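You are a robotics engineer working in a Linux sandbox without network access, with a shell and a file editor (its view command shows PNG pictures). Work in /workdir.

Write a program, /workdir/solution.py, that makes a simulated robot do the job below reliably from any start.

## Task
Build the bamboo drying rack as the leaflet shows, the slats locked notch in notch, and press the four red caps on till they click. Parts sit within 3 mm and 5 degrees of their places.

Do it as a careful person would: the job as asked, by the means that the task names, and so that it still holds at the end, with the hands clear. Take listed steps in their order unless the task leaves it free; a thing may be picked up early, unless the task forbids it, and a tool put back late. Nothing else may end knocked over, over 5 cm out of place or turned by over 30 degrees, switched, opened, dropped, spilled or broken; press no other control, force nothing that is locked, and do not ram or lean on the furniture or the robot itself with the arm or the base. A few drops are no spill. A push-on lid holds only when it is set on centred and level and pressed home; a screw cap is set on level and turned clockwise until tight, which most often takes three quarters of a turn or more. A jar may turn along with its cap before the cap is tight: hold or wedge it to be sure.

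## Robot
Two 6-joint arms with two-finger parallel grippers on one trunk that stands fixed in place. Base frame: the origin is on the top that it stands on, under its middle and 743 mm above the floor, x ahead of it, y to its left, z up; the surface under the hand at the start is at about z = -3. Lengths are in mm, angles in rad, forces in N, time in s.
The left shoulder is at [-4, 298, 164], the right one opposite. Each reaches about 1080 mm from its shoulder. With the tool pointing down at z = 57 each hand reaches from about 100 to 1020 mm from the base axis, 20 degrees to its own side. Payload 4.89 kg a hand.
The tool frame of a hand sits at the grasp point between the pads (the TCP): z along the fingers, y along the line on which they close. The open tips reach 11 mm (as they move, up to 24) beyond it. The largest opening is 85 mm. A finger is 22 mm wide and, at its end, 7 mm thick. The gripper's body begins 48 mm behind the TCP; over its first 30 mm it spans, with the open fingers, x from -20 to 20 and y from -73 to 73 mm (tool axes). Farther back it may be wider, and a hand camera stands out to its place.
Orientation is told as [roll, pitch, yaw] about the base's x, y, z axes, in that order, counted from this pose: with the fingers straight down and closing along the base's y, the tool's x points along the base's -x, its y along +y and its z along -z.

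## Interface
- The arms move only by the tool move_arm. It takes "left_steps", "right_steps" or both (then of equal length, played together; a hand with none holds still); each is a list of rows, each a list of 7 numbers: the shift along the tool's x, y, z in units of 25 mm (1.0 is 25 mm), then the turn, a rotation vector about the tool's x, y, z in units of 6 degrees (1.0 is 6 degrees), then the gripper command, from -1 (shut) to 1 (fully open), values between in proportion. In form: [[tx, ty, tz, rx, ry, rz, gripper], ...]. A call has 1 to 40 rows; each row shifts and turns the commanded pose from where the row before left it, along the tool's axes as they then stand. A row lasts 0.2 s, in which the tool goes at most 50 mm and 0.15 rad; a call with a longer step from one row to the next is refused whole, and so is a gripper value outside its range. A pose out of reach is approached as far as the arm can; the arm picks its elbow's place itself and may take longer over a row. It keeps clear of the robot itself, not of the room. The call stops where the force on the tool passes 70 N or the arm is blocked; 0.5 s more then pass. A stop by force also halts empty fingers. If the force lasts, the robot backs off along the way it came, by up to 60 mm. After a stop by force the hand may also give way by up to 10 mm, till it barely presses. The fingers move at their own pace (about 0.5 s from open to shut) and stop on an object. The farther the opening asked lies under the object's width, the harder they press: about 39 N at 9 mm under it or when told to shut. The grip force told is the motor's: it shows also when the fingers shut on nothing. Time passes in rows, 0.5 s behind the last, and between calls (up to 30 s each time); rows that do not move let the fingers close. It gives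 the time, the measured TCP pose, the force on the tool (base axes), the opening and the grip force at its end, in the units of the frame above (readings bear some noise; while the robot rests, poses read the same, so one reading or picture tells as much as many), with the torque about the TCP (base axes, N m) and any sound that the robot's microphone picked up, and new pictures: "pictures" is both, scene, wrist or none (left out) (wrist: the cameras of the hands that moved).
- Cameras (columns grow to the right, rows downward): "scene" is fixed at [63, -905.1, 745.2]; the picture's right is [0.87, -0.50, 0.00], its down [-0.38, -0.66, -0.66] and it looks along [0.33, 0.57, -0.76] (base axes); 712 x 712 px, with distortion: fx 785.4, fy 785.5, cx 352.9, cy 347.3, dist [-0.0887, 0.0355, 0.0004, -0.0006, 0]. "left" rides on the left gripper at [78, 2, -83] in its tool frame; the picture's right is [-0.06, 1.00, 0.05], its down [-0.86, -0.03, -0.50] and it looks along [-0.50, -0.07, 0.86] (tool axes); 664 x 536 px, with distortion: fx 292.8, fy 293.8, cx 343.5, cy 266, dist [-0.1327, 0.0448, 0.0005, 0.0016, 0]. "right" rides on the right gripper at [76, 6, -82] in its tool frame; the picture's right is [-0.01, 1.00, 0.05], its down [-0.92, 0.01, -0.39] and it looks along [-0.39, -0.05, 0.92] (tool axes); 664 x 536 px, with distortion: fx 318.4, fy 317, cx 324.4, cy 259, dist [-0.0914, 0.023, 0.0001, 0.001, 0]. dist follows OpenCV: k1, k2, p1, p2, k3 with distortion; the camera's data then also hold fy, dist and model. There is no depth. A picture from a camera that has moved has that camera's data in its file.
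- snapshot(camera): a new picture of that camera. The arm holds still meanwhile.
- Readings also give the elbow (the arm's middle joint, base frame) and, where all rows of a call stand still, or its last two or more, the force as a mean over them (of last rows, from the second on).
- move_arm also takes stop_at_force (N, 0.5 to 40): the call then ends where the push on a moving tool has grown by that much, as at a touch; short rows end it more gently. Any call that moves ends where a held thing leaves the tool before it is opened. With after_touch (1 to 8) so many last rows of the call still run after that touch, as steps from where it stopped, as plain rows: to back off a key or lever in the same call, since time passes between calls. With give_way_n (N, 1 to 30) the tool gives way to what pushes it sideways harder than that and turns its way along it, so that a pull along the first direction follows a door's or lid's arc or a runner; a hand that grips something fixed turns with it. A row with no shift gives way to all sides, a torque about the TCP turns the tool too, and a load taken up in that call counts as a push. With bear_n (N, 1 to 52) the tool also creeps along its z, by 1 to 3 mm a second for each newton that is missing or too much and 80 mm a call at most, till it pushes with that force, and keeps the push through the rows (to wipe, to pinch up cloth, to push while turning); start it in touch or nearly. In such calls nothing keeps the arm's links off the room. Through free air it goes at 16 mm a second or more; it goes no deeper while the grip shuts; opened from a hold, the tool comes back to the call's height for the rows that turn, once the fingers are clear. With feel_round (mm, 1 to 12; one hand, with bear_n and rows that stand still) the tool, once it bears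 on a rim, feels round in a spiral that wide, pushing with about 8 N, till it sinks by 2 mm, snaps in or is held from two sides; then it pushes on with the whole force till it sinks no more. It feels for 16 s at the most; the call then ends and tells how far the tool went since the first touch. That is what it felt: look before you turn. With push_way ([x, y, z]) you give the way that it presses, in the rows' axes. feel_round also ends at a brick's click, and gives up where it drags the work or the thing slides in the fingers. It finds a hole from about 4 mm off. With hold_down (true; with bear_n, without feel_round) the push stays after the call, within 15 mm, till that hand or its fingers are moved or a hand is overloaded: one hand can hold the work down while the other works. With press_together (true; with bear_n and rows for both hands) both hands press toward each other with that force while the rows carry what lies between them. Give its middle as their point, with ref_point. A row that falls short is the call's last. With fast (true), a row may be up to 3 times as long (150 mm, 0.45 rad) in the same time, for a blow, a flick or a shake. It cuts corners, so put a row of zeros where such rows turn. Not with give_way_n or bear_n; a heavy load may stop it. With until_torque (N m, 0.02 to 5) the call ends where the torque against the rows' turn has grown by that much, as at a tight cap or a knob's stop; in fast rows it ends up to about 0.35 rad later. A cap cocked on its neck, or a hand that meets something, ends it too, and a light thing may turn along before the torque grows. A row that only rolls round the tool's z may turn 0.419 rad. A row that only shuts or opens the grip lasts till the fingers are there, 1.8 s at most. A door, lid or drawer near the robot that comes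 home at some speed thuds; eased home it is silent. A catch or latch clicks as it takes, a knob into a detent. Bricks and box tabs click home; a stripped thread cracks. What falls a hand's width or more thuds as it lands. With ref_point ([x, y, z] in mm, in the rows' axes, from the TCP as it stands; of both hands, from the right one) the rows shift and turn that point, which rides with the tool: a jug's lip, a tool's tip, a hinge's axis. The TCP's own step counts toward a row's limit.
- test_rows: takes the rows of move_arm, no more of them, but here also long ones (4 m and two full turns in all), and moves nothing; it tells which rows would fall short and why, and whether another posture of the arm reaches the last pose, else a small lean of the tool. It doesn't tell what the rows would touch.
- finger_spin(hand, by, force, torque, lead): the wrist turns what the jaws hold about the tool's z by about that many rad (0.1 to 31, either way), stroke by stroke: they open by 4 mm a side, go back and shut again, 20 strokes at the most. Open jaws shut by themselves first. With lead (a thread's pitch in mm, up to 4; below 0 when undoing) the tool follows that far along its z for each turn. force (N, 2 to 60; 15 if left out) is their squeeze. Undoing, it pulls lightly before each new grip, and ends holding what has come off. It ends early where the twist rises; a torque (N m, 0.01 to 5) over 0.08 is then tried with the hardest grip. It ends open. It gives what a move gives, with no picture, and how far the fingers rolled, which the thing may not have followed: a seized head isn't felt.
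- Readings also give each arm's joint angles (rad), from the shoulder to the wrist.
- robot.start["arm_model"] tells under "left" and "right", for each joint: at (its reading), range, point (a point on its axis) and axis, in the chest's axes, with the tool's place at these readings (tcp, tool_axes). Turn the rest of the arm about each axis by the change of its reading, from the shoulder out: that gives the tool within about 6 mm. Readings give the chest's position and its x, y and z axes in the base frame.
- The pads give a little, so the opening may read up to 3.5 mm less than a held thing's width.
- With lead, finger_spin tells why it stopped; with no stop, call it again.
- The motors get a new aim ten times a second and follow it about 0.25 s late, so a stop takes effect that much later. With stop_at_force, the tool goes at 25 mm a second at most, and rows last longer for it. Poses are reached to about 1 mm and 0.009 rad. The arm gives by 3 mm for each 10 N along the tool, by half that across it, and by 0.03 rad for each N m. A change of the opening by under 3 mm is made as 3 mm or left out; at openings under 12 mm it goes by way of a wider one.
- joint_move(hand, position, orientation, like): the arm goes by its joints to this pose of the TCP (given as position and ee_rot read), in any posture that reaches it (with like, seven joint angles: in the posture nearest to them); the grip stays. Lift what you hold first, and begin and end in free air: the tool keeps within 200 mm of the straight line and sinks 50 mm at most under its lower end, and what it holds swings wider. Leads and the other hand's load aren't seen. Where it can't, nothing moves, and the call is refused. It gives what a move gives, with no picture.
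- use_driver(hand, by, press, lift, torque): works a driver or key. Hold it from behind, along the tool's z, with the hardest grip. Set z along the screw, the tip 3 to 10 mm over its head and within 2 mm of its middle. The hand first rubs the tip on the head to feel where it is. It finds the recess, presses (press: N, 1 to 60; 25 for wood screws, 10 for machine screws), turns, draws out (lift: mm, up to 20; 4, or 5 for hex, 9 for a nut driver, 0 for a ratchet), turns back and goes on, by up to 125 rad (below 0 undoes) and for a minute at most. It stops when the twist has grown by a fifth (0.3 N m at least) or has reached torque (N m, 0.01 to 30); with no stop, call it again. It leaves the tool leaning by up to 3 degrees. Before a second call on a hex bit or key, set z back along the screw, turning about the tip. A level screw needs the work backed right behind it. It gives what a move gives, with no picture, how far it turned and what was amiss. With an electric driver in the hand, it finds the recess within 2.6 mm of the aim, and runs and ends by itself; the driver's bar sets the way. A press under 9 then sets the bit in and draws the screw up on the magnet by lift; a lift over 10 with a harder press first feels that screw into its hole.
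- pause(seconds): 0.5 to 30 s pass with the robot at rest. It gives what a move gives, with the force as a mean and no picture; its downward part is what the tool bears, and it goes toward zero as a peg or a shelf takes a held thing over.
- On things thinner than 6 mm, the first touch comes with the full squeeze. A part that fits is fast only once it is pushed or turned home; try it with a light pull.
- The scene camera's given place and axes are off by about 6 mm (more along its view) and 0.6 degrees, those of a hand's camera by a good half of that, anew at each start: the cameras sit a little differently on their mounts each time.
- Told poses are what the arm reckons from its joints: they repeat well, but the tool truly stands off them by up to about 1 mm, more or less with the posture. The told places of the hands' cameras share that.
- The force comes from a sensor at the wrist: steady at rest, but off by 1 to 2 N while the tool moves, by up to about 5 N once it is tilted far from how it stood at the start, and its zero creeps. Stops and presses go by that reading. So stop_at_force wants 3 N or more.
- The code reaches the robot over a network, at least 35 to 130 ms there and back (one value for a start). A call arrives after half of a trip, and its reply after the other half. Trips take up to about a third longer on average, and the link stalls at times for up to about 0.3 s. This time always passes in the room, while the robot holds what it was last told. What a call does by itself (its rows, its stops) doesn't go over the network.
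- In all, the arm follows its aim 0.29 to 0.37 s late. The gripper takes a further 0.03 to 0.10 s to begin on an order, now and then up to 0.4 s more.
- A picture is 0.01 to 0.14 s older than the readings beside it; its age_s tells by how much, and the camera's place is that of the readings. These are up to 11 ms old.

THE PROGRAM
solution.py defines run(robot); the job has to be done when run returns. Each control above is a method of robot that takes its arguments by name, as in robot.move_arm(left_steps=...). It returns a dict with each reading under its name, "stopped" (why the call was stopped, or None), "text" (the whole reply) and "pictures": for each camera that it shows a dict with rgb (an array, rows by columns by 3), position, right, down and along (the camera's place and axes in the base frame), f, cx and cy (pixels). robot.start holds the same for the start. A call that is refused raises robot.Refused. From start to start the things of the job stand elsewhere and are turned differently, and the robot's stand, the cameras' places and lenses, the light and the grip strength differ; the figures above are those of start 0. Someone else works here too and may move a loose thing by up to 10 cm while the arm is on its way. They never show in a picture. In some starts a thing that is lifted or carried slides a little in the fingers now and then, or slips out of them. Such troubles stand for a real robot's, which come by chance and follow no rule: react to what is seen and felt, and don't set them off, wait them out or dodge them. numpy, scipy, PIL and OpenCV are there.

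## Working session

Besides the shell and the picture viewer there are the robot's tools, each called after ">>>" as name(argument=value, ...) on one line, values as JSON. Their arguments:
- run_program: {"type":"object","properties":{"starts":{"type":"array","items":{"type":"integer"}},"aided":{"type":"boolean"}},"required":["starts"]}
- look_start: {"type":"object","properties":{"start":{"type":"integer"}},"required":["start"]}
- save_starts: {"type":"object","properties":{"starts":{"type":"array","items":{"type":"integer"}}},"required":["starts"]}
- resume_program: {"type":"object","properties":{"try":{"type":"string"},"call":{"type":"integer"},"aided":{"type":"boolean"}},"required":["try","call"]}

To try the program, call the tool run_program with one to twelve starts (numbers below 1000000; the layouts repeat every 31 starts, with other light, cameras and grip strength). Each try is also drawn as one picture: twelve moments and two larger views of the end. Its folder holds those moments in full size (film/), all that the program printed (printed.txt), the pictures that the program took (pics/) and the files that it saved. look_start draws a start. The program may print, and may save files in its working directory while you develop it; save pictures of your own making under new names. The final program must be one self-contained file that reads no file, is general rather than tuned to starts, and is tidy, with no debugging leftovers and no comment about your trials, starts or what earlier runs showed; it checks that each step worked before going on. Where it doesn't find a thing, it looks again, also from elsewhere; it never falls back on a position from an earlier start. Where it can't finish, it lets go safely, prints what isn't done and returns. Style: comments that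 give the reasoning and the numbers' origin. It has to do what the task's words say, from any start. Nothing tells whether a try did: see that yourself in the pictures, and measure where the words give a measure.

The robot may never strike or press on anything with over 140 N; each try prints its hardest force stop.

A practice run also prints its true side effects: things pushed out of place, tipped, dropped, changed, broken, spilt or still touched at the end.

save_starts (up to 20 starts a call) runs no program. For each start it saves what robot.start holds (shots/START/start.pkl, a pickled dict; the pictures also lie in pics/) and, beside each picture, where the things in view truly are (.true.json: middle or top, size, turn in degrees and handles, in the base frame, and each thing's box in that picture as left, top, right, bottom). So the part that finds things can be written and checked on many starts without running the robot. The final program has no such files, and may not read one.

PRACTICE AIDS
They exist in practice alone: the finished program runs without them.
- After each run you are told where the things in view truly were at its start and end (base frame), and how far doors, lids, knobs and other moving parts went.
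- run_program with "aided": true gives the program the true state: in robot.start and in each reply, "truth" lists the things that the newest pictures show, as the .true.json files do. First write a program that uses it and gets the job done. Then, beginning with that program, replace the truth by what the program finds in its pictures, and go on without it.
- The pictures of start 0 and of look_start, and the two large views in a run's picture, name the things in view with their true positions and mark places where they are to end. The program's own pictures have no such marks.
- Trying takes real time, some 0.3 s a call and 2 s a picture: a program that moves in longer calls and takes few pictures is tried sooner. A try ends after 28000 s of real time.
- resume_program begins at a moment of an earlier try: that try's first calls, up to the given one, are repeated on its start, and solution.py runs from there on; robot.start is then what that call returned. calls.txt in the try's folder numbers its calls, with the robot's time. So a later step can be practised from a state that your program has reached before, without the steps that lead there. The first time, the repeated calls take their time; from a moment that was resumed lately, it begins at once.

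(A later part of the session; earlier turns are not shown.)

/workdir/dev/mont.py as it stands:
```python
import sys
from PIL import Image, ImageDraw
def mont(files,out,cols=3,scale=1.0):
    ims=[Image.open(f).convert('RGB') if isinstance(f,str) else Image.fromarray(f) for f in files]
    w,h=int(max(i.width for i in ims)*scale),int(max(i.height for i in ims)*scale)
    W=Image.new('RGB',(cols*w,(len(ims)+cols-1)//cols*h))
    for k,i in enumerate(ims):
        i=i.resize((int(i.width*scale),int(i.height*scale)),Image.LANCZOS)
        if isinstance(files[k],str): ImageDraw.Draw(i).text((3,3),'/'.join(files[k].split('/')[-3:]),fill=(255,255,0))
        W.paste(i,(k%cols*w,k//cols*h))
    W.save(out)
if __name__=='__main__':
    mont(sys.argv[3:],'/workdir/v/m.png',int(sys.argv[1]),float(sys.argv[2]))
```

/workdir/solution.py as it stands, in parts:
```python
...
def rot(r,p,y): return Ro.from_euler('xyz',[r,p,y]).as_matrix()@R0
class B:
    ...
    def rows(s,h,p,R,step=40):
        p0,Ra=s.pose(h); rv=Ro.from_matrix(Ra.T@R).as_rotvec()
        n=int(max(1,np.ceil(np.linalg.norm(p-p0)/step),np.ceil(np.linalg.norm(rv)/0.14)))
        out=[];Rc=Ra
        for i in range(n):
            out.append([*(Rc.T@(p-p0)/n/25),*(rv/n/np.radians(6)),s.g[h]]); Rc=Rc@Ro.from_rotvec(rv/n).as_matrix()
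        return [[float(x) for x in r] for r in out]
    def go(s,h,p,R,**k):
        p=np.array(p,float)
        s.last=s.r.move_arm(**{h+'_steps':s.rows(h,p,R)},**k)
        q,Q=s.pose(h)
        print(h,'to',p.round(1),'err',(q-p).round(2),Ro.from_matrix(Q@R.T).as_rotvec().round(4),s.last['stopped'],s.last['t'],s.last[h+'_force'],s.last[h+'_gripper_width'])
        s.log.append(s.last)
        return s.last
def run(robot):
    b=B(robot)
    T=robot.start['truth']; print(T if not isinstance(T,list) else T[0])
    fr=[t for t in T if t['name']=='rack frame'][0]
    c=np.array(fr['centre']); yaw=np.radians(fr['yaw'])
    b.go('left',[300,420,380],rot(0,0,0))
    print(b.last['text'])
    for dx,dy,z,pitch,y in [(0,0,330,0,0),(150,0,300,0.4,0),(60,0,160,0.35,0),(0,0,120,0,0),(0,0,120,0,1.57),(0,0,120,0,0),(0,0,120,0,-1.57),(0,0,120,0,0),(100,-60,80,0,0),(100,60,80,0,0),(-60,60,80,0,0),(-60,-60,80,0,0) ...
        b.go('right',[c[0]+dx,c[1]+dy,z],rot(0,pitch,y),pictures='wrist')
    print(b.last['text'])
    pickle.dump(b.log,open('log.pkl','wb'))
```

View /workdir/v/m.png

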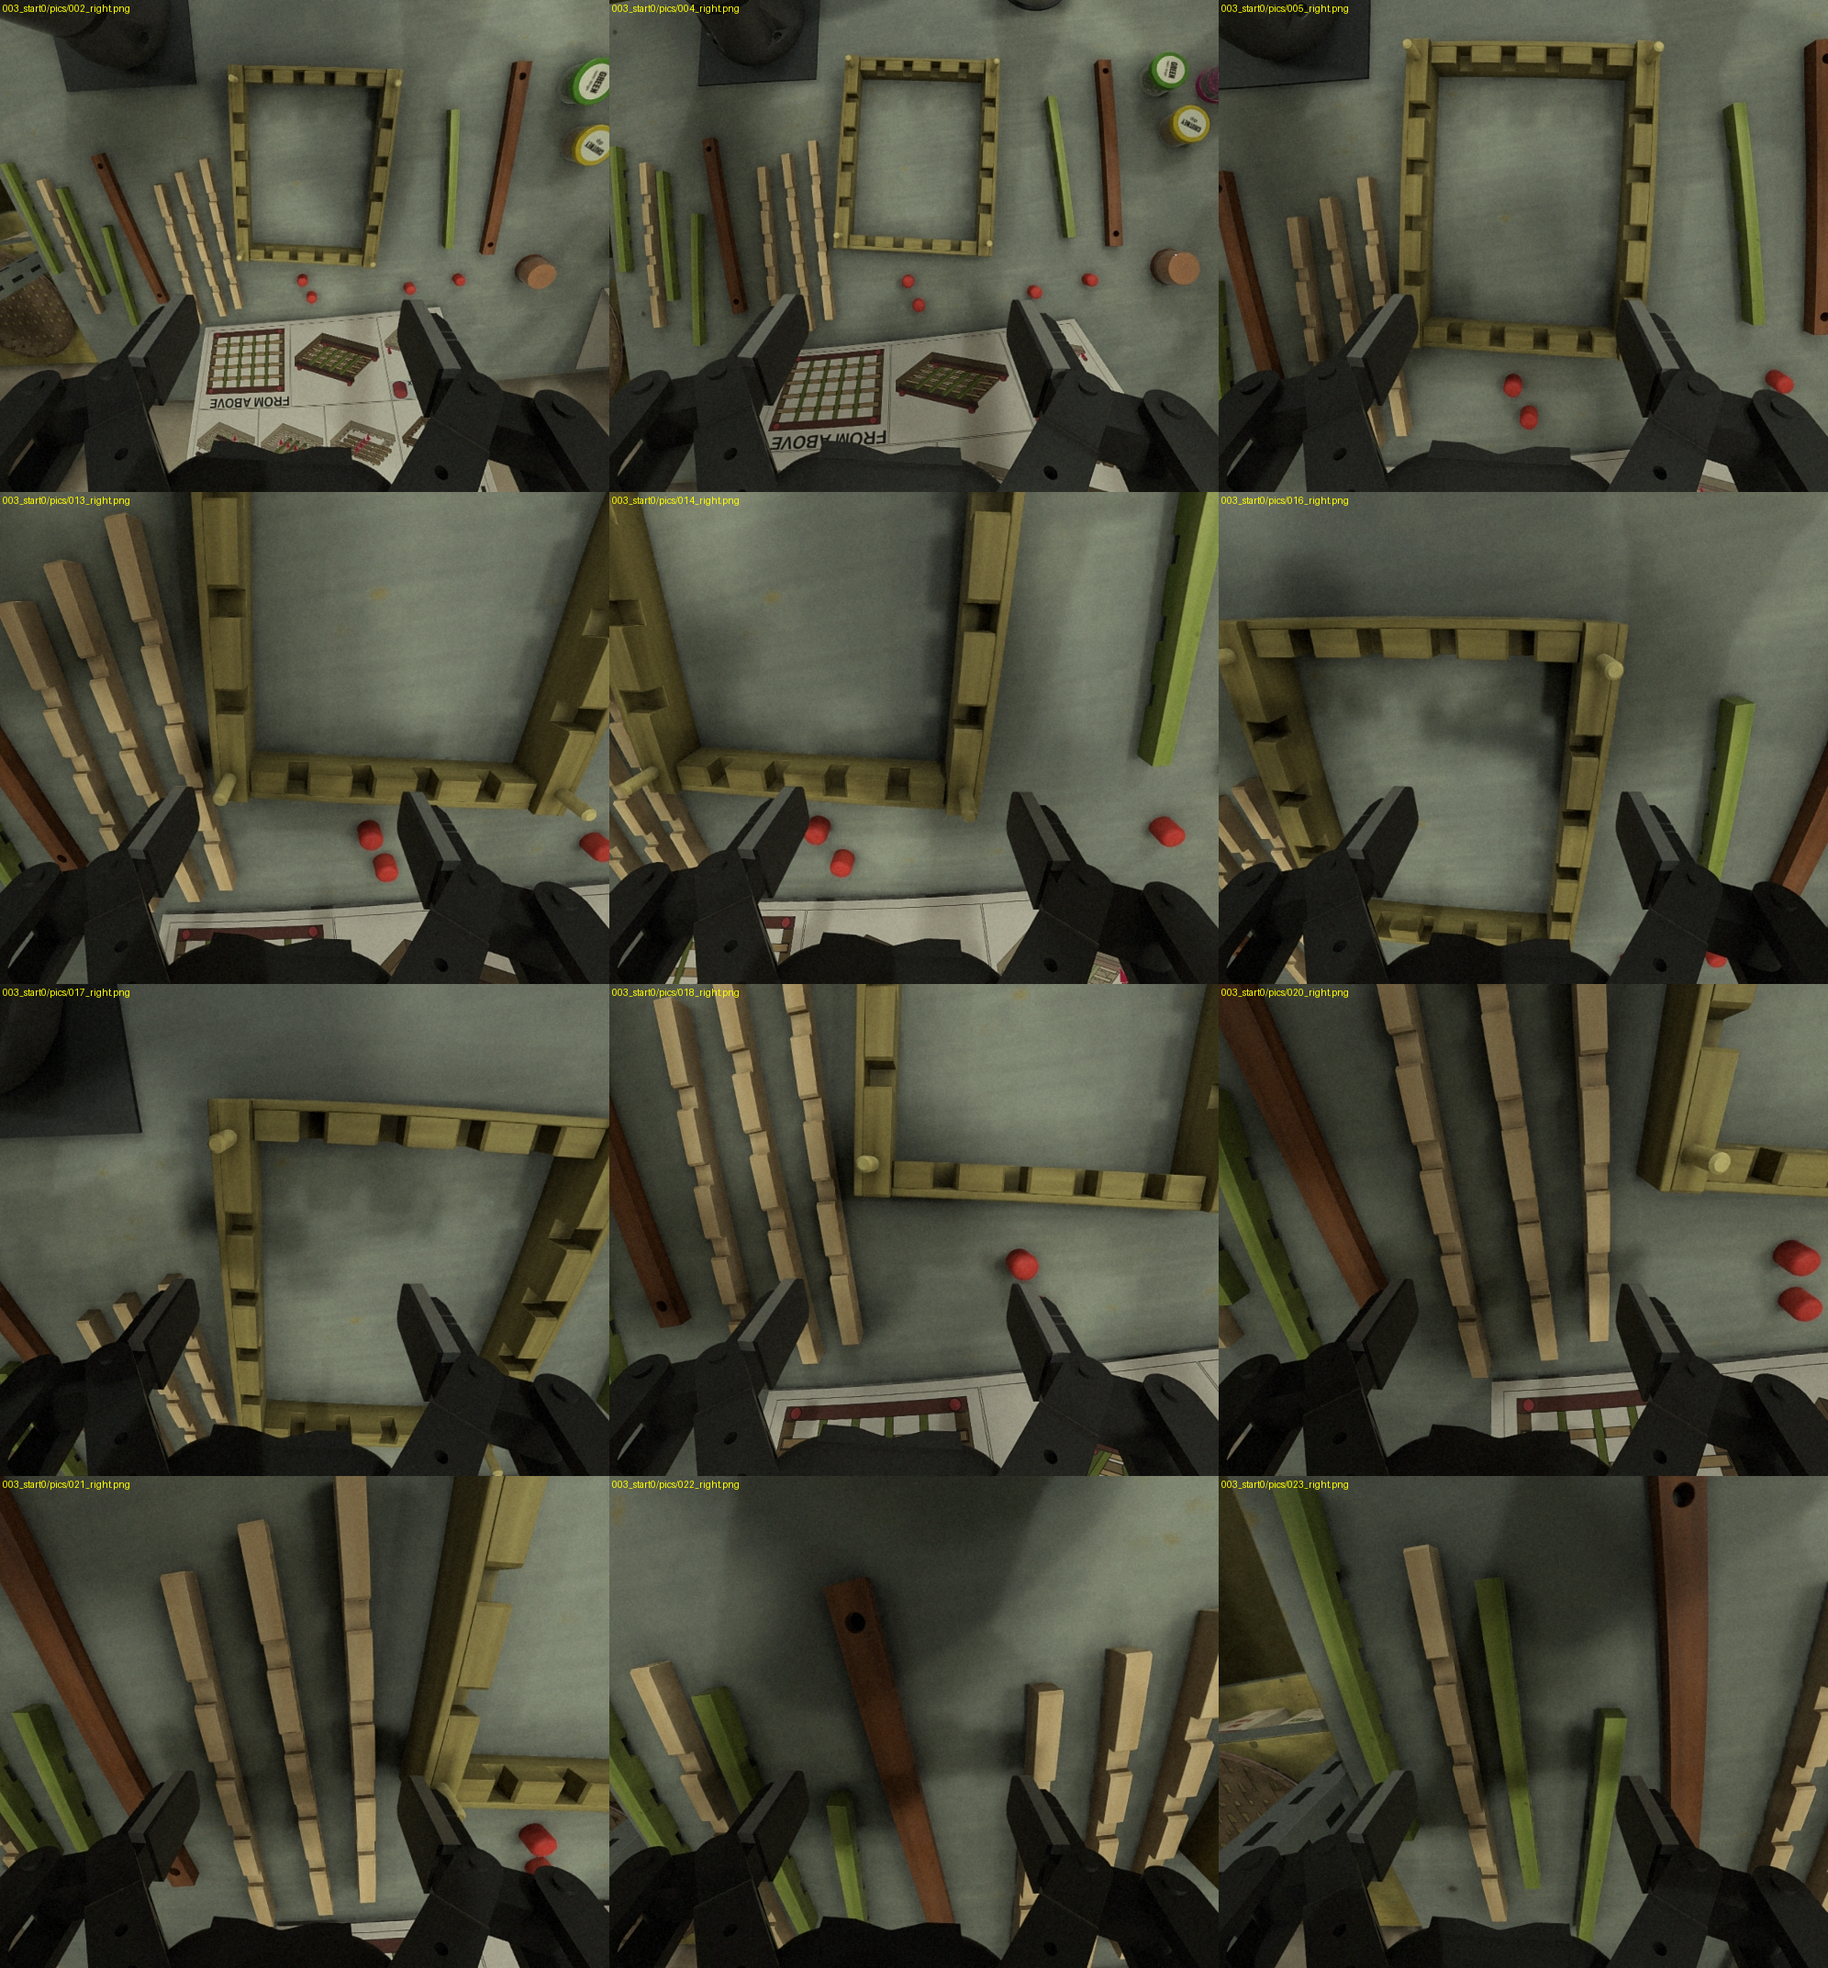

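```bash
cd /workdir; python3 -c "
from PIL import Image
import numpy as np
W=Image.new('RGB',(1800,1800))
def g(im): return Image.fromarray((255*(np.array(im)/255.)**0.7).astype('uint8'))
P='runs/003_start0/pics/'
W.paste(g(Image.open(P+'017_right.png').crop((210,100,435,325)).resize((900,900),Image.BICUBIC)),(0,0))
W.paste(g(Image.open(P+'020_right.png').crop((364,80,664,380)).resize((900,900),Image.BICUBIC)),(900,0))
W.paste(g(Image.open(P+'022_right.png').crop((414,140,664,390)).resize((900,900),Image.BICUBIC)),(0,900))
W.paste(g(Image.open(P+'013_right.png').crop((150,130,390,370)).resize((900,900),Image.BICUBIC)),(900,900))
W.save('v/m.png')"
```

```text
(no output)
```

View /workdir/v/m.png

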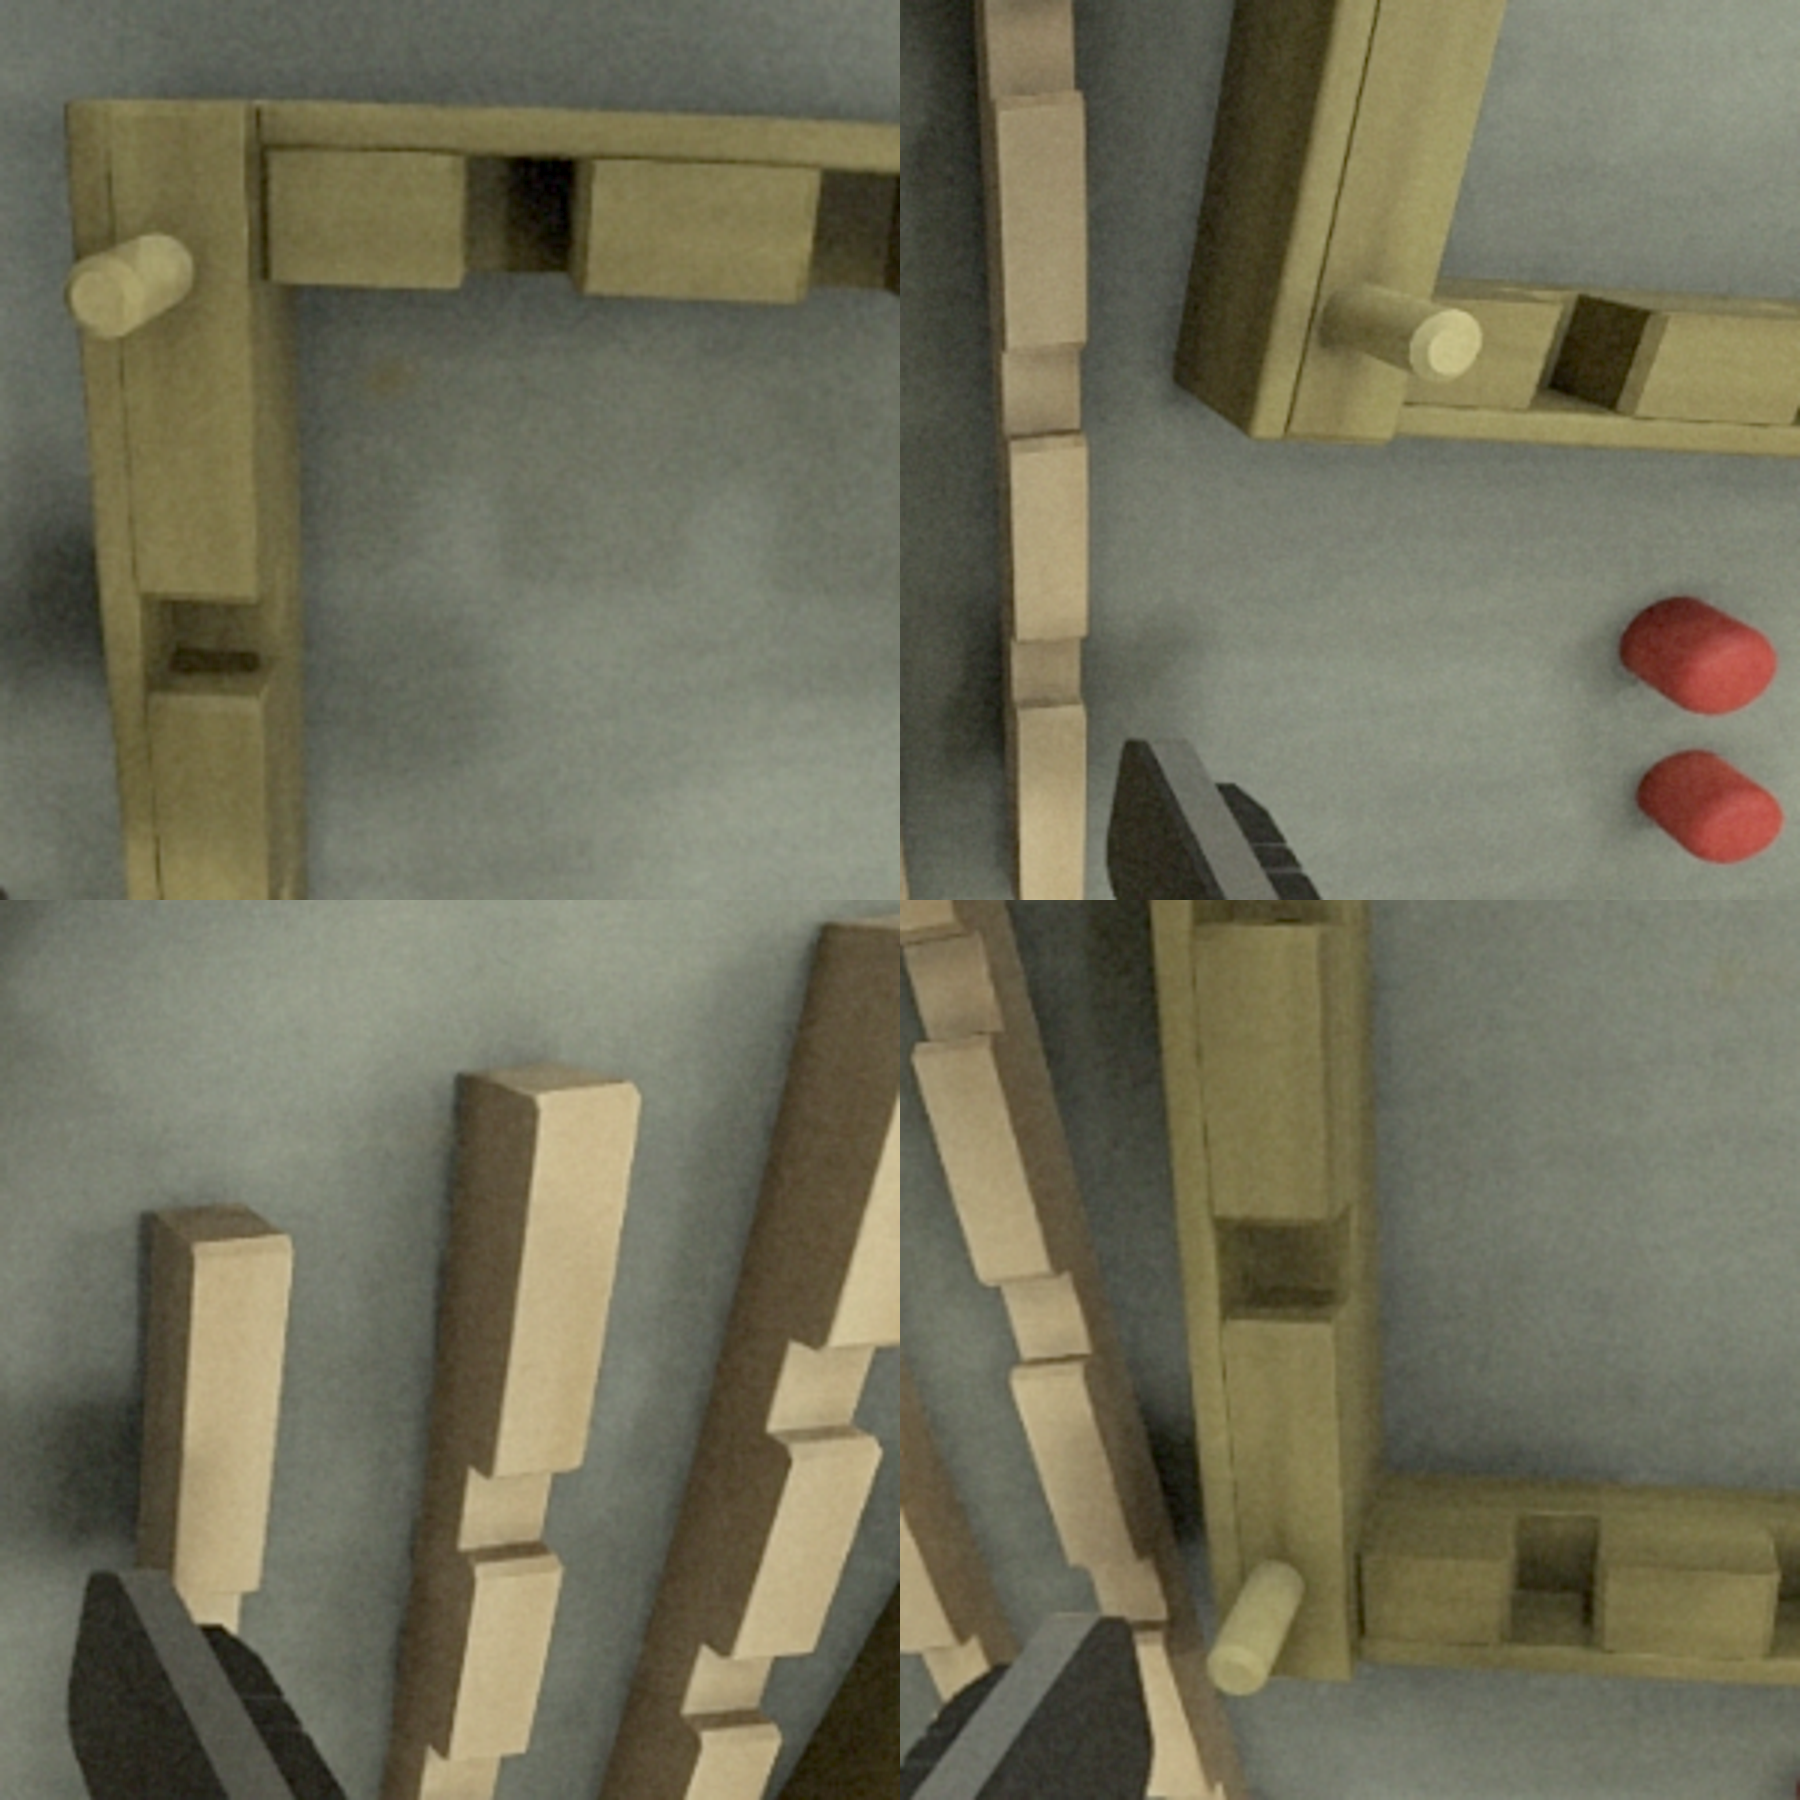

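```bash
cd /workdir; cat > dev/ortho.py <<'E'
import pickle,numpy as np,cv2
from PIL import Image,ImageDraw
def proj(c,P):
    R=np.array([c['right'],c['down'],c['along']]);q=(P-c['position'])@R.T
    x,y=q[...,0]/q[...,2],q[...,1]/q[...,2];k1,k2,p1,p2,k3=c['dist'];r=x*x+y*y;g=1+k1*r+k2*r*r
    return np.stack([c['f']*(x*g+2*p1*x*y+p2*(r+2*x*x))+c['cx'],c['fy']*(y*g+p1*(r+2*y*y)+2*p2*x*y)+c['cy']],-1)
def ortho(c,o,ex,ey,xr,yr,res,grid=10):
    X,Y=np.meshgrid(np.arange(*xr,res),np.arange(*yr,res))
    uv=proj(c,o+X[...,None]*ex+Y[...,None]*ey).astype('float32')
    im=cv2.remap(c['rgb'],uv[...,0],uv[...,1],cv2.INTER_CUBIC)
    im=Image.fromarray((255*(im/255.)**0.7).astype('uint8'));d=ImageDraw.Draw(im)
    for x in range(-300,300,grid):
        if xr[0]<=x<xr[1]: d.text(((x-xr[0])/res,0),str(x),fill='red')
        if yr[0]<=x<yr[1]: d.text((0,(x-yr[0])/res),str(x),fill='red')
        for y in range(-300,300,grid):
            u,v=(x-xr[0])/res,(y-yr[0])/res; d.line([u-2,v,u+2,v],fill='red');d.line([u,v-2,u,v+2],fill='red')
    return im
if __name__=='__main__':
    L=pickle.load(open('runs/003_start0/log.pkl','rb'))
    s=268/280;a=np.radians(-2)
    c=L[3]['pictures']['right']
    ortho(c,np.array([280,-171,-3+30*s]),s*np.array([np.cos(a),np.sin(a),0]),s*np.array([np.sin(a),-np.cos(a),0]),(-155,155),(-125,125),0.17).save('v/m.png')
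E
python3 dev/ortho.py
```

```text
(no output)
```

View /workdir/v/m.png

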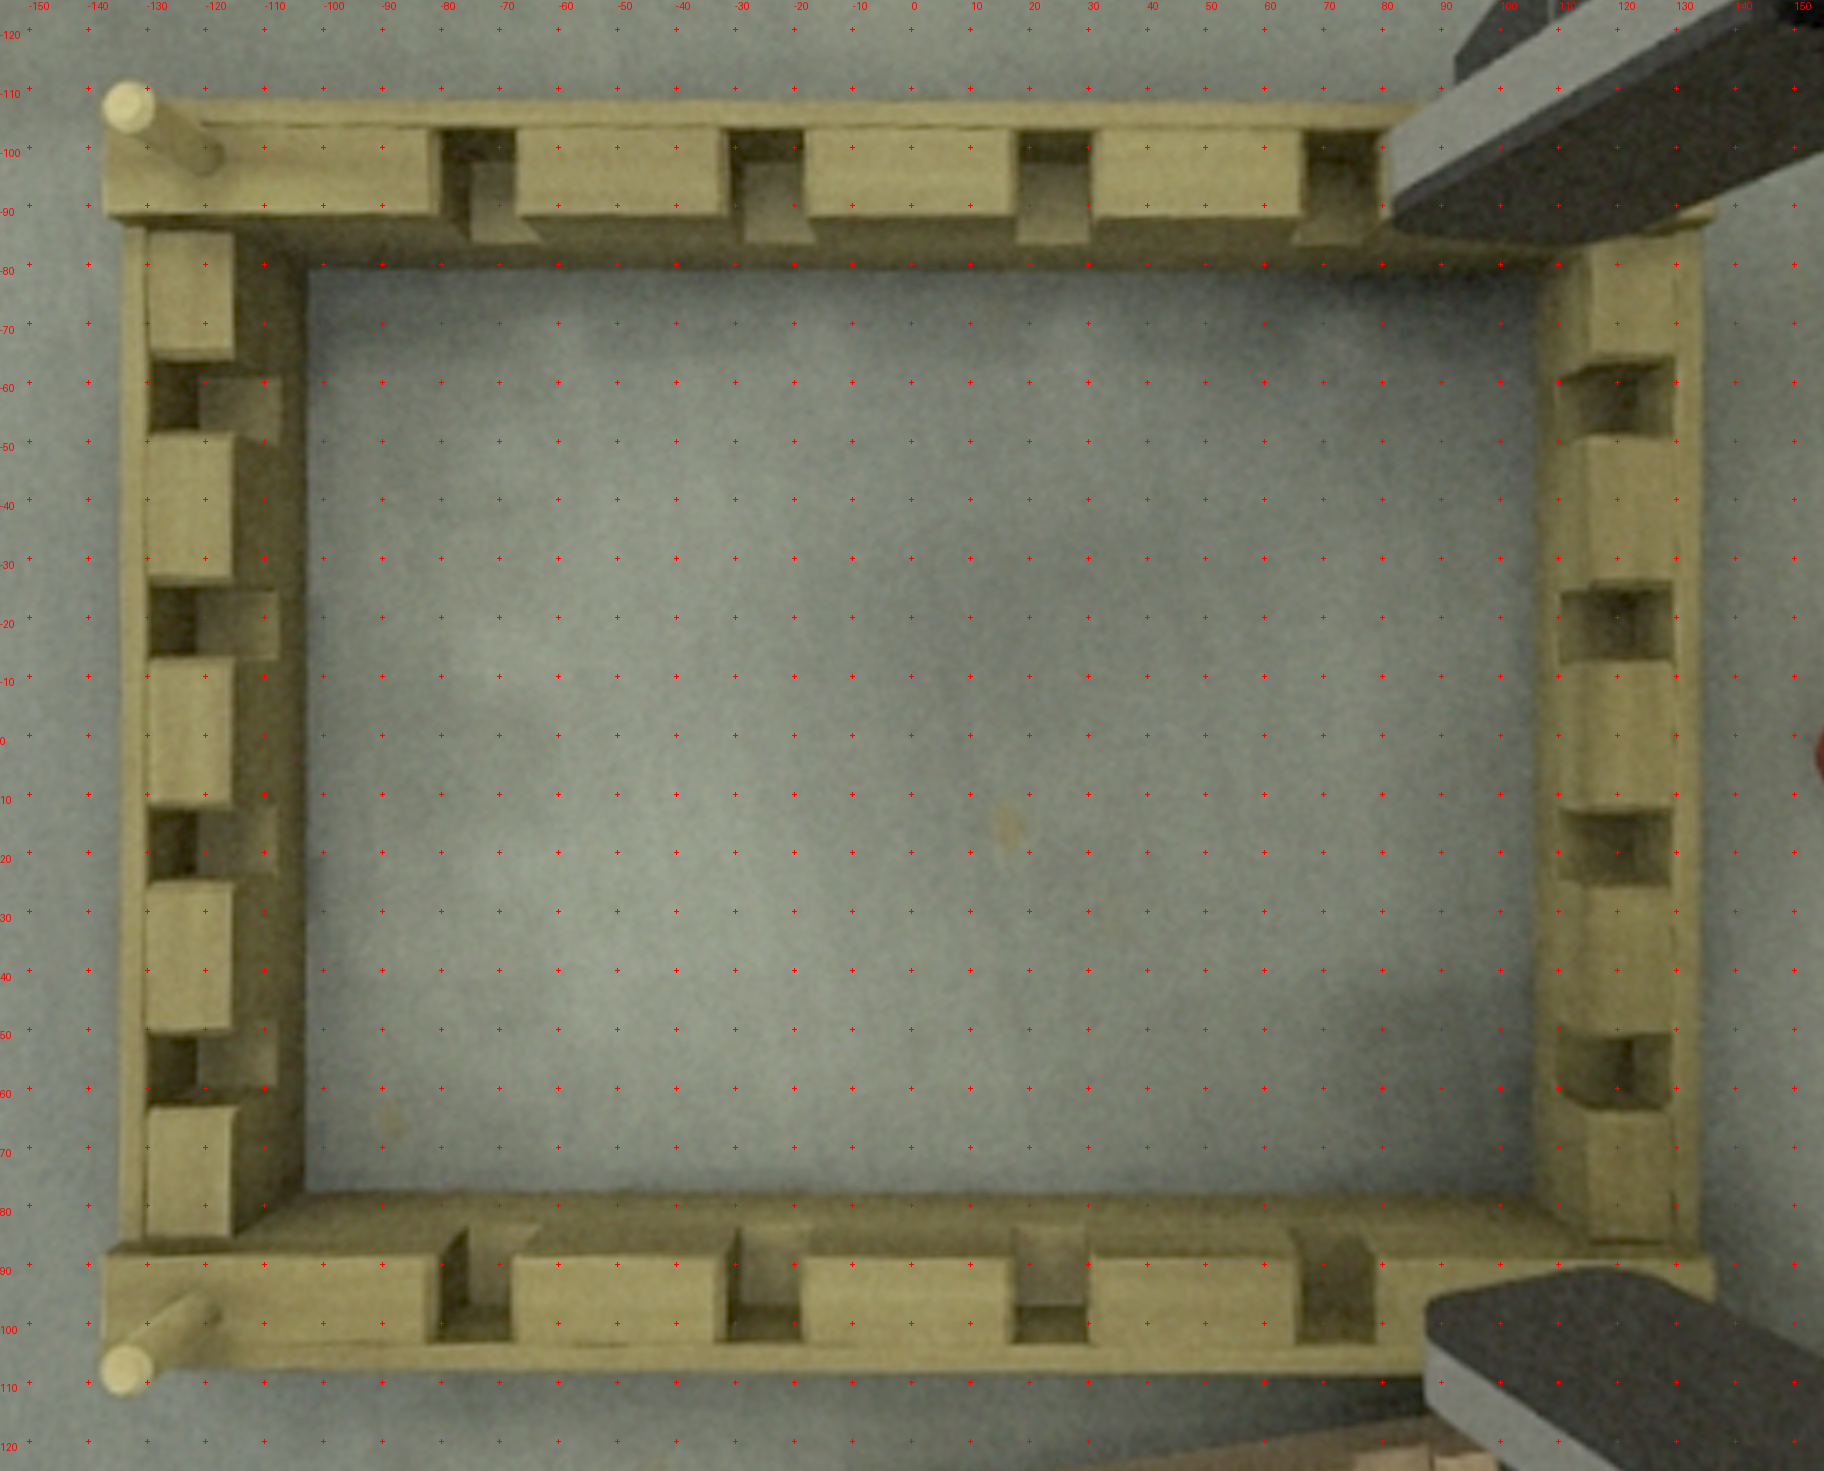

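```bash
cd /workdir; cp solution.py dev/explore1.py; python3 - <<'E'
s=open('dev/explore1.py').read()
s=s[:s.index('def run(robot)')]
open('dev/base.py','w').write(s)
s+='''
def run(robot):
    b=B(robot);h='right'
    T=robot.start['truth']
    def raw(rows,tag,**k):
        b.last=robot.move_arm(right_steps=rows,**k); r=b.last; b.log.append(r)
        print(tag,r['t'],r['right_position'],r['right_ee_rot'],r['right_force'],r['right_gripper_width'],r['right_grasp_force'],r['stopped'])
    b.go('left',[300,420,380],rot(0,0,0))
    b.go(h,[280,-171,100],rot(0,0,0))
    for i in range(3): raw([[0,0,0,0,0,0,1]],'still')
    raw(b.rows(h,np.array([300,-150,80.]),rot(0,0,0.5))+[[0,0,0,0,0,0,1]]*3,'to 300 -150 80 .5 +3 still')
    raw([[0,0,0,0,0,0,1]],'still')
    raw(b.rows(h,np.array([280,-171,80.]),rot(0,0,0))+[[0,0,0,0,0,0,1]]*6,'to 280 -171 80 +6 still')
    raw([[0,0,0,0,0,0,1]],'still')
    for i in range(3): raw([[0.3/25,0,0,0,0,0,1]],'x-.3')
    for i in range(3): raw([[0,0.3/25,0,0,0,0,1]],'y+.3')
    for i in range(3): raw([[0,-0.3/25,0,0,0,0,1]],'y-.3')
    for i in range(3): raw([[0,0,0,0,0,0.003/0.1047,1]],'yaw-.003')
    for g in (0,-.4,-.6,-1): raw([[0,0,0,0,0,0,g]],'g%s'%g,pictures='wrist')
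    raw([[0,0,.2,0,0,0,-1]]*14,'touch',stop_at_force=4); print(b.last['text'])
    raw([[0,0,0,0,0,0,-1]],'still')
    print(robot.test_rows(right_steps=[[0,0,-2,0,0,0,1],[4,-10,0,0,0,0,1]]))
    print(robot.test_rows(right_steps=[[0,0,-2,0,0,0,1]]))
    b.g[h]=-0.35
    b.go(h,[280,-171,120],rot(0,0,0))
    for name,c,a,off,g in [('short',(292,28),8,40,-.35),('rail',(269,101),3,50,-.15),('cap',(451,73),0,0,-.2),('long',(422,-383),6,0,-.4)]:
        a=np.radians(a);p=np.array([c[0]-off*np.cos(a),c[1]-off*np.sin(a),0]);R=rot(0,0,a);Z=np.array([0,0,1.])
        b.g[h]=g
        b.go(h,p+120*Z,R)
        raw(b.rows(h,p+24*Z,R,20)+[[0,0,0,0,0,0,g]]*3,'down',pictures='wrist')
        b.g[h]=-1
        raw([[0,0,0,0,0,0,-1]]*3,'shut',pictures='wrist')
        raw(b.rows(h,p+90*Z,R,20)+[[0,0,0,0,0,0,-1]]*3,'up',pictures='both')
        r=robot.pause(seconds=10); print(r['right_force'],r['right_ft_torque'])
        r=robot.snapshot(camera='right'); b.log.append(r); print(r.keys())
        raw(b.rows(h,p+30*Z,R,20),'down')
        raw(b.rows(h,p+20*Z,R,1),'down',stop_at_force=4)
        raw([[0,0,0,0,0,0,g]]*2,'open'); b.g[h]=g
        b.go(h,p+120*Z,R)
    pickle.dump(b.log,open('log.pkl','wb'))
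'''
open('solution.py','w').write(s)
E
```

```text
(no output)
```

>>> run_program(starts=[0], aided=true)

```text
start 0: the program ran to its end; ended at 138 s after 70 calls; force stops 1, the hardest at 70 N; side effects: none; picture: runs/004_start0/film.png
truly, at the start (base frame, mm): rack frame middle [280.0, -171.0, 24.0], turned -2.0 degrees; long slat middle [385.0, -307.0, 5.0], turned 6.0 degrees; short slat middle [355.0, -639.0, 5.0], turned 7.0 degrees; long slat middle [403.0, -341.0, 5.0], turned 9.0 degrees; short slat middle [462.0, -501.0, 5.0], turned 1.0 degrees; long slat middle [422.0, -383.0, 5.0], turned -174.0 degrees; short slat middle [396.0, -554.0, 5.0], turned 6.0 degrees; long slat middle [411.0, -581.0, 5.0], turned -174.0 degrees; short slat middle [292.0, 28.0, 5.0], turned 8.0 degrees; top rail middle [269.0, 101.0, 3.0], turned 3.0 degrees; top rail middle [379.0, -460.0, 3.0], turned 12.0 degrees; peg cap middle [468.0, -6.0, 5.0], turned 154.0 degrees; peg cap middle [451.0, 73.0, 5.0], turned -23.0 degrees; peg cap middle [489.0, -167.0, 5.0], turned 97.0 degrees; peg cap middle [456.0, -182.0, 5.0], turned -144.0 degrees; leaflet middle [631.0, -142.0, 130.0], turned -82.0 degrees
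truly, at the end (base frame, mm): rack frame middle [280.0, -171.0, 24.0], turned -2.0 degrees; long slat middle [385.0, -307.0, 5.0], turned 6.0 degrees; short slat middle [355.0, -639.0, 5.0], turned 7.0 degrees; long slat middle [403.0, -341.0, 5.0], turned 9.0 degrees; short slat middle [462.0, -501.0, 5.0], turned 1.0 degrees; long slat middle [423.0, -383.0, 5.0], turned -174.0 degrees; short slat middle [396.0, -554.0, 5.0], turned 6.0 degrees; long slat middle [411.0, -581.0, 5.0], turned -174.0 degrees; short slat middle [292.0, 28.0, 5.0], turned 8.0 degrees; top rail middle [269.0, 101.0, 3.0], turned 3.0 degrees; top rail middle [379.0, -460.0, 3.0], turned 12.0 degrees; peg cap middle [468.0, -6.0, 5.0], turned 154.0 degrees; peg cap middle [451.0, 73.0, 5.0], turned -23.0 degrees; peg cap middle [489.0, -167.0, 5.0], turned 97.0 degrees; peg cap middle [456.0, -182.0, 5.0], turned -144.0 degrees; leaflet middle [631.0, -142.0, 130.0], turned -82.0 degrees
taken', 'truth', 'pictures'])
down 80.5 [219.6, 97.8, 30.3] [-0.001, 0.0, 0.051] [0.0, -0.2, 0.2] 19.2 38.5 None
down 83.0 [219.6, 98.4, 23.9] [-0.001, 0.0, 0.051] [-0.2, -0.4, 0.8] 19.2 39.1 stopped in row 9 (right hand): the force on the tool changed by as much as was asked; the commanded pose now lies on the row's line, as far along as the tool got
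open 84.2 [219.6, 98.4, 23.9] [-0.002, 0.0, 0.059] [-0.1, -0.6, 0.3] 35.8 0.1 None
right to [219.1  98.4 120. ] err [-0.47 -0.38  0.5 ] [ 0.0052 -0.0047 -0.0023] None 85.5 [0.0, -0.3, -0.3] 35.8
right to [451.  73. 120.] err [ 0.6 -0.3 -1.3] [-0.005  0.009  0.002] None 87.4 [0.0, -0.1, -0.5] 32.6
down 89.7 [450.4, 73.8, 24.1] [0.002, 0.002, 0.002] [-0.3, -0.1, 0.3] 32.6 0.2 None
shut 91.2 [451.4, 73.1, 24.4] [0.002, 0.0, 0.002] [-0.3, 0.2, 0.5] 16.6 39.1 None
up 93.3 [450.3, 73.6, 90.3] [0.004, -0.002, -0.007] [-0.4, 0.0, -0.6] 16.6 39.4 None
[-0.4, 0.2, -0.5] [-0.04, -0.05, -0.01]
dict_keys(['stopped', 'text', 'taken', 'truth', 'pictures'])
down 105.6 [451.3, 73.0, 29.0] [-0.002, -0.005, 0.0] [-0.7, 0.2, 0.6] 16.6 39.2 None
down 108.1 [451.5, 73.2, 24.2] [0.002, 0.003, 0.0] [-0.3, 0.3, 0.9] 16.6 39.3 stopped in row 10 (right hand): the force on the tool changed by as much as was asked; the commanded pose now lies on the row's line, as far along as the tool got
open 109.3 [451.5, 73.1, 24.1] [0.002, 0.003, 0.0] [-0.4, 0.2, 0.4] 34.6 0.1 None
right to [451.  73. 120.] err [-0.8 -0.5 -0.1] [-0.001  0.003  0.   ] None 110.7 [0.1, 0.5, -0.1] 34.6
right to [ 422. -383.  120.] err [1.  0.6 1.7] [-0.0015 -0.0052  0.0053] None 113.9 [-0.1, 0.5, 0.3] 25.6
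down 116.5 [421.8, -383.8, 24.4] [0.0, 0.002, 0.103] [-0.3, -0.3, 0.3] 25.6 0.2 None
shut 118.0 [421.8, -383.8, 24.5] [0.0, 0.002, 0.103] [-1.1, 0.2, 3.6] 11.5 39.0 None
up 120.1 [421.9, -382.7, 90.1] [0.0, 0.002, 0.103] [-0.2, -0.1, -0.5] 11.5 38.4 None
[-0.2, -0.1, -0.6] [0.0, -0.03, 0.0]
dict_keys(['stopped', 'text', 'taken', 'truth', 'pictures'])
down 132.3 [422.3, -383.2, 30.2] [0.0, 0.002, 0.103] [-0.5, -0.1, -0.1] 11.5 38.7 None
down 134.9 [422.1, -382.7, 24.4] [0.0, 0.002, 0.103] [-0.5, 0.0, 0.2] 11.5 38.6 stopped in row 10 (right hand): the force on the tool changed by as much as was asked; the commanded pose now lies on the row's line, as far along as the tool got
open 136.2 [422.1, -382.7, 24.4] [0.0, 0.002, 0.103] [-0.6, -0.1, -0.3] 25.6 0.1 None
right to [ 422. -383.  120.] err [-0.7 -0.4 -0.1] [-0.0015 -0.0052  0.0003] None 137.5 [-0.8, 0.0, -0.4] 25.6
```

```bash
cd /workdir; d=$(ls -d runs/* | tail -1); echo $d; grep -v "^left_\|^chest" $d/printed.txt | cut -c1-700| head -62; python3 dev/mont.py 4 0.72 $(ls $d/pics/*right.png | sed -n '5,20p')
```

```text
runs/004_start0
left to [300. 420. 380.] err [-0.6 -0.3  0.2] [-0.004 -0.003 -0.   ] None 3.3 [-0.4, -0.2, 0.3] 85.1
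right to [ 280. -171.  100.] err [-0.3 -0.4  0.4] [ 0.    -0.004  0.   ] None 5.8 [0.2, -0.4, 0.0] 85.1
still 6.7 [279.9, -171.2, 100.4] [0.004, -0.004, 0.0] [0.1, -0.1, -0.2] 85.1 0.1 None
still 7.6 [279.9, -171.2, 100.4] [0.004, -0.004, 0.0] [0.1, -0.2, -0.4] 85.1 0.1 None
still 8.5 [279.9, -171.2, 100.4] [0.004, -0.004, 0.0] [0.1, -0.3, 0.0] 85.1 0.2 None
to 300 -150 80 .5 +3 still 10.6 [300.3, -149.8, 79.9] [-0.004, 0.006, 0.501] [-0.8, -0.1, 0.1] 85.1 0.0 None
still 11.5 [300.3, -149.8, 80.0] [-0.004, 0.006, 0.501] [-0.9, -0.1, 0.2] 85.1 0.1 None
to 280 -171 80 +6 still 14.2 [280.0, -170.7, 79.6] [0.002, -0.002, 0.0] [0.0, 0.2, 0.0] 85.1 0.0 None
still 15.1 [280.0, -170.7, 79.6] [0.002, -0.002, 0.0] [0.2, 0.4, 0.2] 85.1 0.1 None
x-.3 15.9 [280.0, -170.7, 79.6] [0.002, -0.002, 0.0] [0.2, 0.6, 0.1] 85.1 0.0 None
x-.3 16.8 [280.0, -170.7, 79.6] [0.002, -0.002, 0.0] [0.1, 0.5, 0.2] 85.1 0.1 None
x-.3 17.7 [280.0, -170.7, 79.6] [0.002, -0.002, 0.0] [0.0, 0.5, 0.3] 85.1 0.1 None
y+.3 18.6 [279.0, -170.3, 79.7] [0.002, -0.002, 0.0] [0.3, 0.3, 0.3] 85.1 0.1 None
y+.3 19.5 [279.0, -170.3, 79.7] [0.002, -0.002, 0.0] [0.2, 0.5, 0.0] 85.1 0.0 None
y+.3 20.4 [279.0, -170.3, 79.7] [0.002, -0.002, 0.0] [-0.1, 0.3, 0.2] 85.1 0.2 None
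y-.3 21.3 [279.0, -170.3, 79.7] [0.002, -0.002, 0.0] [0.2, 0.4, 0.2] 85.1 0.1 None
y-.3 22.2 [279.0, -170.3, 79.7] [0.002, -0.002, 0.0] [0.3, 0.2, 0.2] 85.1 0.0 None
y-.3 23.1 [279.0, -170.3, 79.7] [0.002, -0.002, 0.0] [0.1, 0.4, 0.2] 85.1 0.0 None
yaw-.003 24.0 [279.0, -170.3, 79.7] [0.002, -0.002, 0.0] [0.3, 0.3, 0.2] 85.1 0.1 None
yaw-.003 24.9 [279.5, -171.5, 79.5] [0.002, -0.002, -0.008] [0.2, 0.3, 0.0] 85.1 0.1 None
yaw-.003 25.8 [279.4, -171.5, 79.5] [0.002, -0.002, -0.008] [0.2, 0.3, 0.1] 85.1 0.1 None
g0 26.9 [279.4, -171.5, 79.4] [0.002, -0.002, -0.008] [0.2, 0.3, 0.0] 42.2 0.0 None
g-0.4 28.0 [279.4, -171.5, 79.4] [0.002, -0.002, -0.008] [0.1, 0.1, 0.2] 25.6 0.0 None
g-0.6 29.1 [279.4, -171.5, 79.3] [0.002, -0.002, -0.008] [0.2, 0.3, 0.1] 17.3 0.1 None
g-1 30.2 [279.4, -171.5, 79.3] [0.002, -0.002, -0.008] [0.1, 0.5, 0.0] 0.0 27.6 None
touch 33.6 [279.3, -170.8, 20.9] [0.0, 0.003, -0.009] [0.4, -0.2, 1.4] 9.9 0.0 stopped in row 14 (right hand): the force on the tool passed its limit at 70 N (the readings are from after the stop); the commanded pose is now the measured one
t: 33.6
right_position: [279.3, -170.8, 20.9]
right_ee_rot: [0.0, 0.003, -0.009]
right_force: [0.4, -0.2, 1.4]
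right_ft_torque: [0.06, 0.02, 0.01]
right_gripper_width: 9.9
right_grasp_force: 0.0
right_joint angles: [0.433, -0.033, 0.0, 2.583, 2.546, 1.569, 0.44]
right_elbow: [44.3, -419.9, 588.9]
right joints allow a turn about the tool's z of: [2.618, -3.491]
stops so far: 1, the hardest at 70 N
stopped in row 14 (right hand): the force on the tool passed its limit at 70 N (the readings are from after the stop); the commanded pose is now the measured one
still 34.6 [279.3, -170.9, 20.6] [0.0, 0.002, -0.009] [0.3, -0.3, 0.8] 0.0 0.0 None
{'stopped': None, 'text': "right hand would fall short: row 2 (row 2: the arm would meet the robot's body; short by 157.0 mm and 0.0 rad; no clear posture reaches the last pose from here)", 'right hand would fall short': "row 2 (row 2: the arm would meet the robot's body; short by 157.0 mm and 0.0 rad; no clear posture reaches the last pose from here)", 'truth': [{'name': 'rack frame', 'centre': [280.0, -171.0, 24.0], 'size': [268.0, 210.0, 54.0], 'yaw': -2.0, 'tilt': 0, 'foot_top_z': [-3.0, 51.0]}, {'name': 'long slat', 'centre': [385.0, -307.0, 5.0], 'size': [257.0, 11.0, 15.0], 'yaw': 6.0, 'tilt': 0, 'foot_top_z': [-3.0, 12.0]}, {'name': 'short slat', 'centre': [355.0, -639.0, 5.0], 'size
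{'stopped': None, 'text': 'every row is in reach', 'every row is in reach': '', 'truth': [{'name': 'rack frame', 'centre': [280.0, -171.0, 24.0], 'size': [268.0, 210.0, 54.0], 'yaw': -2.0, 'tilt': 0, 'foot_top_z': [-3.0, 51.0]}, {'name': 'long slat', 'centre': [385.0, -307.0, 5.0], 'size': [257.0, 11.0, 15.0], 'yaw': 6.0, 'tilt': 0, 'foot_top_z': [-3.0, 12.0]}, {'name': 'short slat', 'centre': [355.0, -639.0, 5.0], 'size': [200.0, 11.0, 15.0], 'yaw': 7.0, 'tilt': 0, 'foot_top_z': [-3.0, 12.0]}, {'name': 'long slat', 'centre': [403.0, -341.0, 5.0], 'size': [257.0, 11.0, 15.0], 'yaw': 9.0, 'tilt': 0, 'foot_top_z': [-3.0, 12.0]}, {'name': 'short slat', 'centre': [462.0, -501.0, 5.0], 'size': [2
right to [ 280. -171.  120.] err [-0.6 -0.4 -0.4] [ 0.003 -0.002  0.   ] None 36.1 [-0.2, 0.1, -0.6] 28.2
right to [252.4  22.4 120. ] err [-0.09  1.17  0.3 ] [-0.002  -0.0003 -0.0056] None 37.8 [0.5, -0.5, 0.2] 28.2
down 40.1 [253.0, 21.8, 23.8] [-0.002, 0.0, 0.143] [-0.1, 0.4, 0.1] 28.2 0.0 None
shut 41.6 [253.0, 21.8, 24.0] [-0.002, 0.0, 0.143] [-0.4, -0.5, 1.1] 11.5 38.2 None
up 43.7 [253.0, 22.2, 88.9] [-0.002, 0.0, 0.143] [-0.2, 0.2, -0.3] 11.5 38.8 None
[-0.4, 0.1, -0.2] [-0.02, -0.05, -0.01]
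dict_keys(['stopped', 'text', 'taken', 'truth', 'pictures'])
down 55.8 [251.5, 22.8, 30.7] [0.003, -0.003, 0.143] [0.0, -0.7, 0.6] 11.5 38.9 None
down 58.4 [252.6, 23.2, 23.7] [0.005, 0.0, 0.135] [-0.2, 0.1, 0.2] 11.5 38.9 stopped in row 10 (right hand): the force on the tool changed by as much as was asked; the commanded pose now lies on the row's line, as far along as the tool got
open 59.7 [252.6, 23.2, 23.7] [0.003, 0.0, 0.135] [-0.2, -0.3, 0.5] 27.2 0.0 None
right to [252.4  22.4 120. ] err [0.11 0.07 0.5 ] [-0.0005  0.004  -0.0056] None 61.0 [0.2, -0.2, -0.3] 27.2
right to [219.1  98.4 120. ] err [-0.47 -0.08 -0.7 ] [ 0.0001 -0.001   0.0066] None 62.4 [0.1, -0.4, 0.0] 36.5
down 64.7 [219.4, 97.9, 24.0] [-0.001, 0.0, 0.051] [-0.2, 0.0, 0.5] 36.5 0.0 None
shut 66.2 [219.4, 97.9, 24.0] [-0.001, 0.0, 0.051] [-0.2, -0.1, 0.6] 19.2 39.0 None
up 68.3 [218.8, 98.6, 90.1] [-0.001, 0.0, 0.051] [-0.4, -0.5, -0.6] 19.2 38.9 None
[-0.5, -0.5, -0.7] [0.07, -0.03, -0.02]
dict_keys(['stopped', 'text', 'taken', 'truth', 'pictures'])
down 80.5 [219.6, 97.8, 30.3] [-0.001, 0.0, 0.051] [0.0, -0.2, 0.2] 19.2 38.5 None
down 83.0 [219.6, 98.4, 23.9] [-0.001, 0.0, 0.051] [-0.2, -0.4, 0.8] 19.2 39.1 stopped in row 9 (right hand): the force on the tool changed by as much as was asked; the commanded pose now lies on the row's line, as far along as the tool got
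open 84.2 [219.6, 98.4, 23.9] [-0.002, 0.0, 0.059] [-0.1, -0.6, 0.3] 35.8 0.1 None
right to [219.1  98.4 120. ] err [-0.47 -0.38  0.5 ] [ 0.0052 -0.0047 -0.0023] None 85.5 [0.0, -0.3, -0.3] 35.8
```

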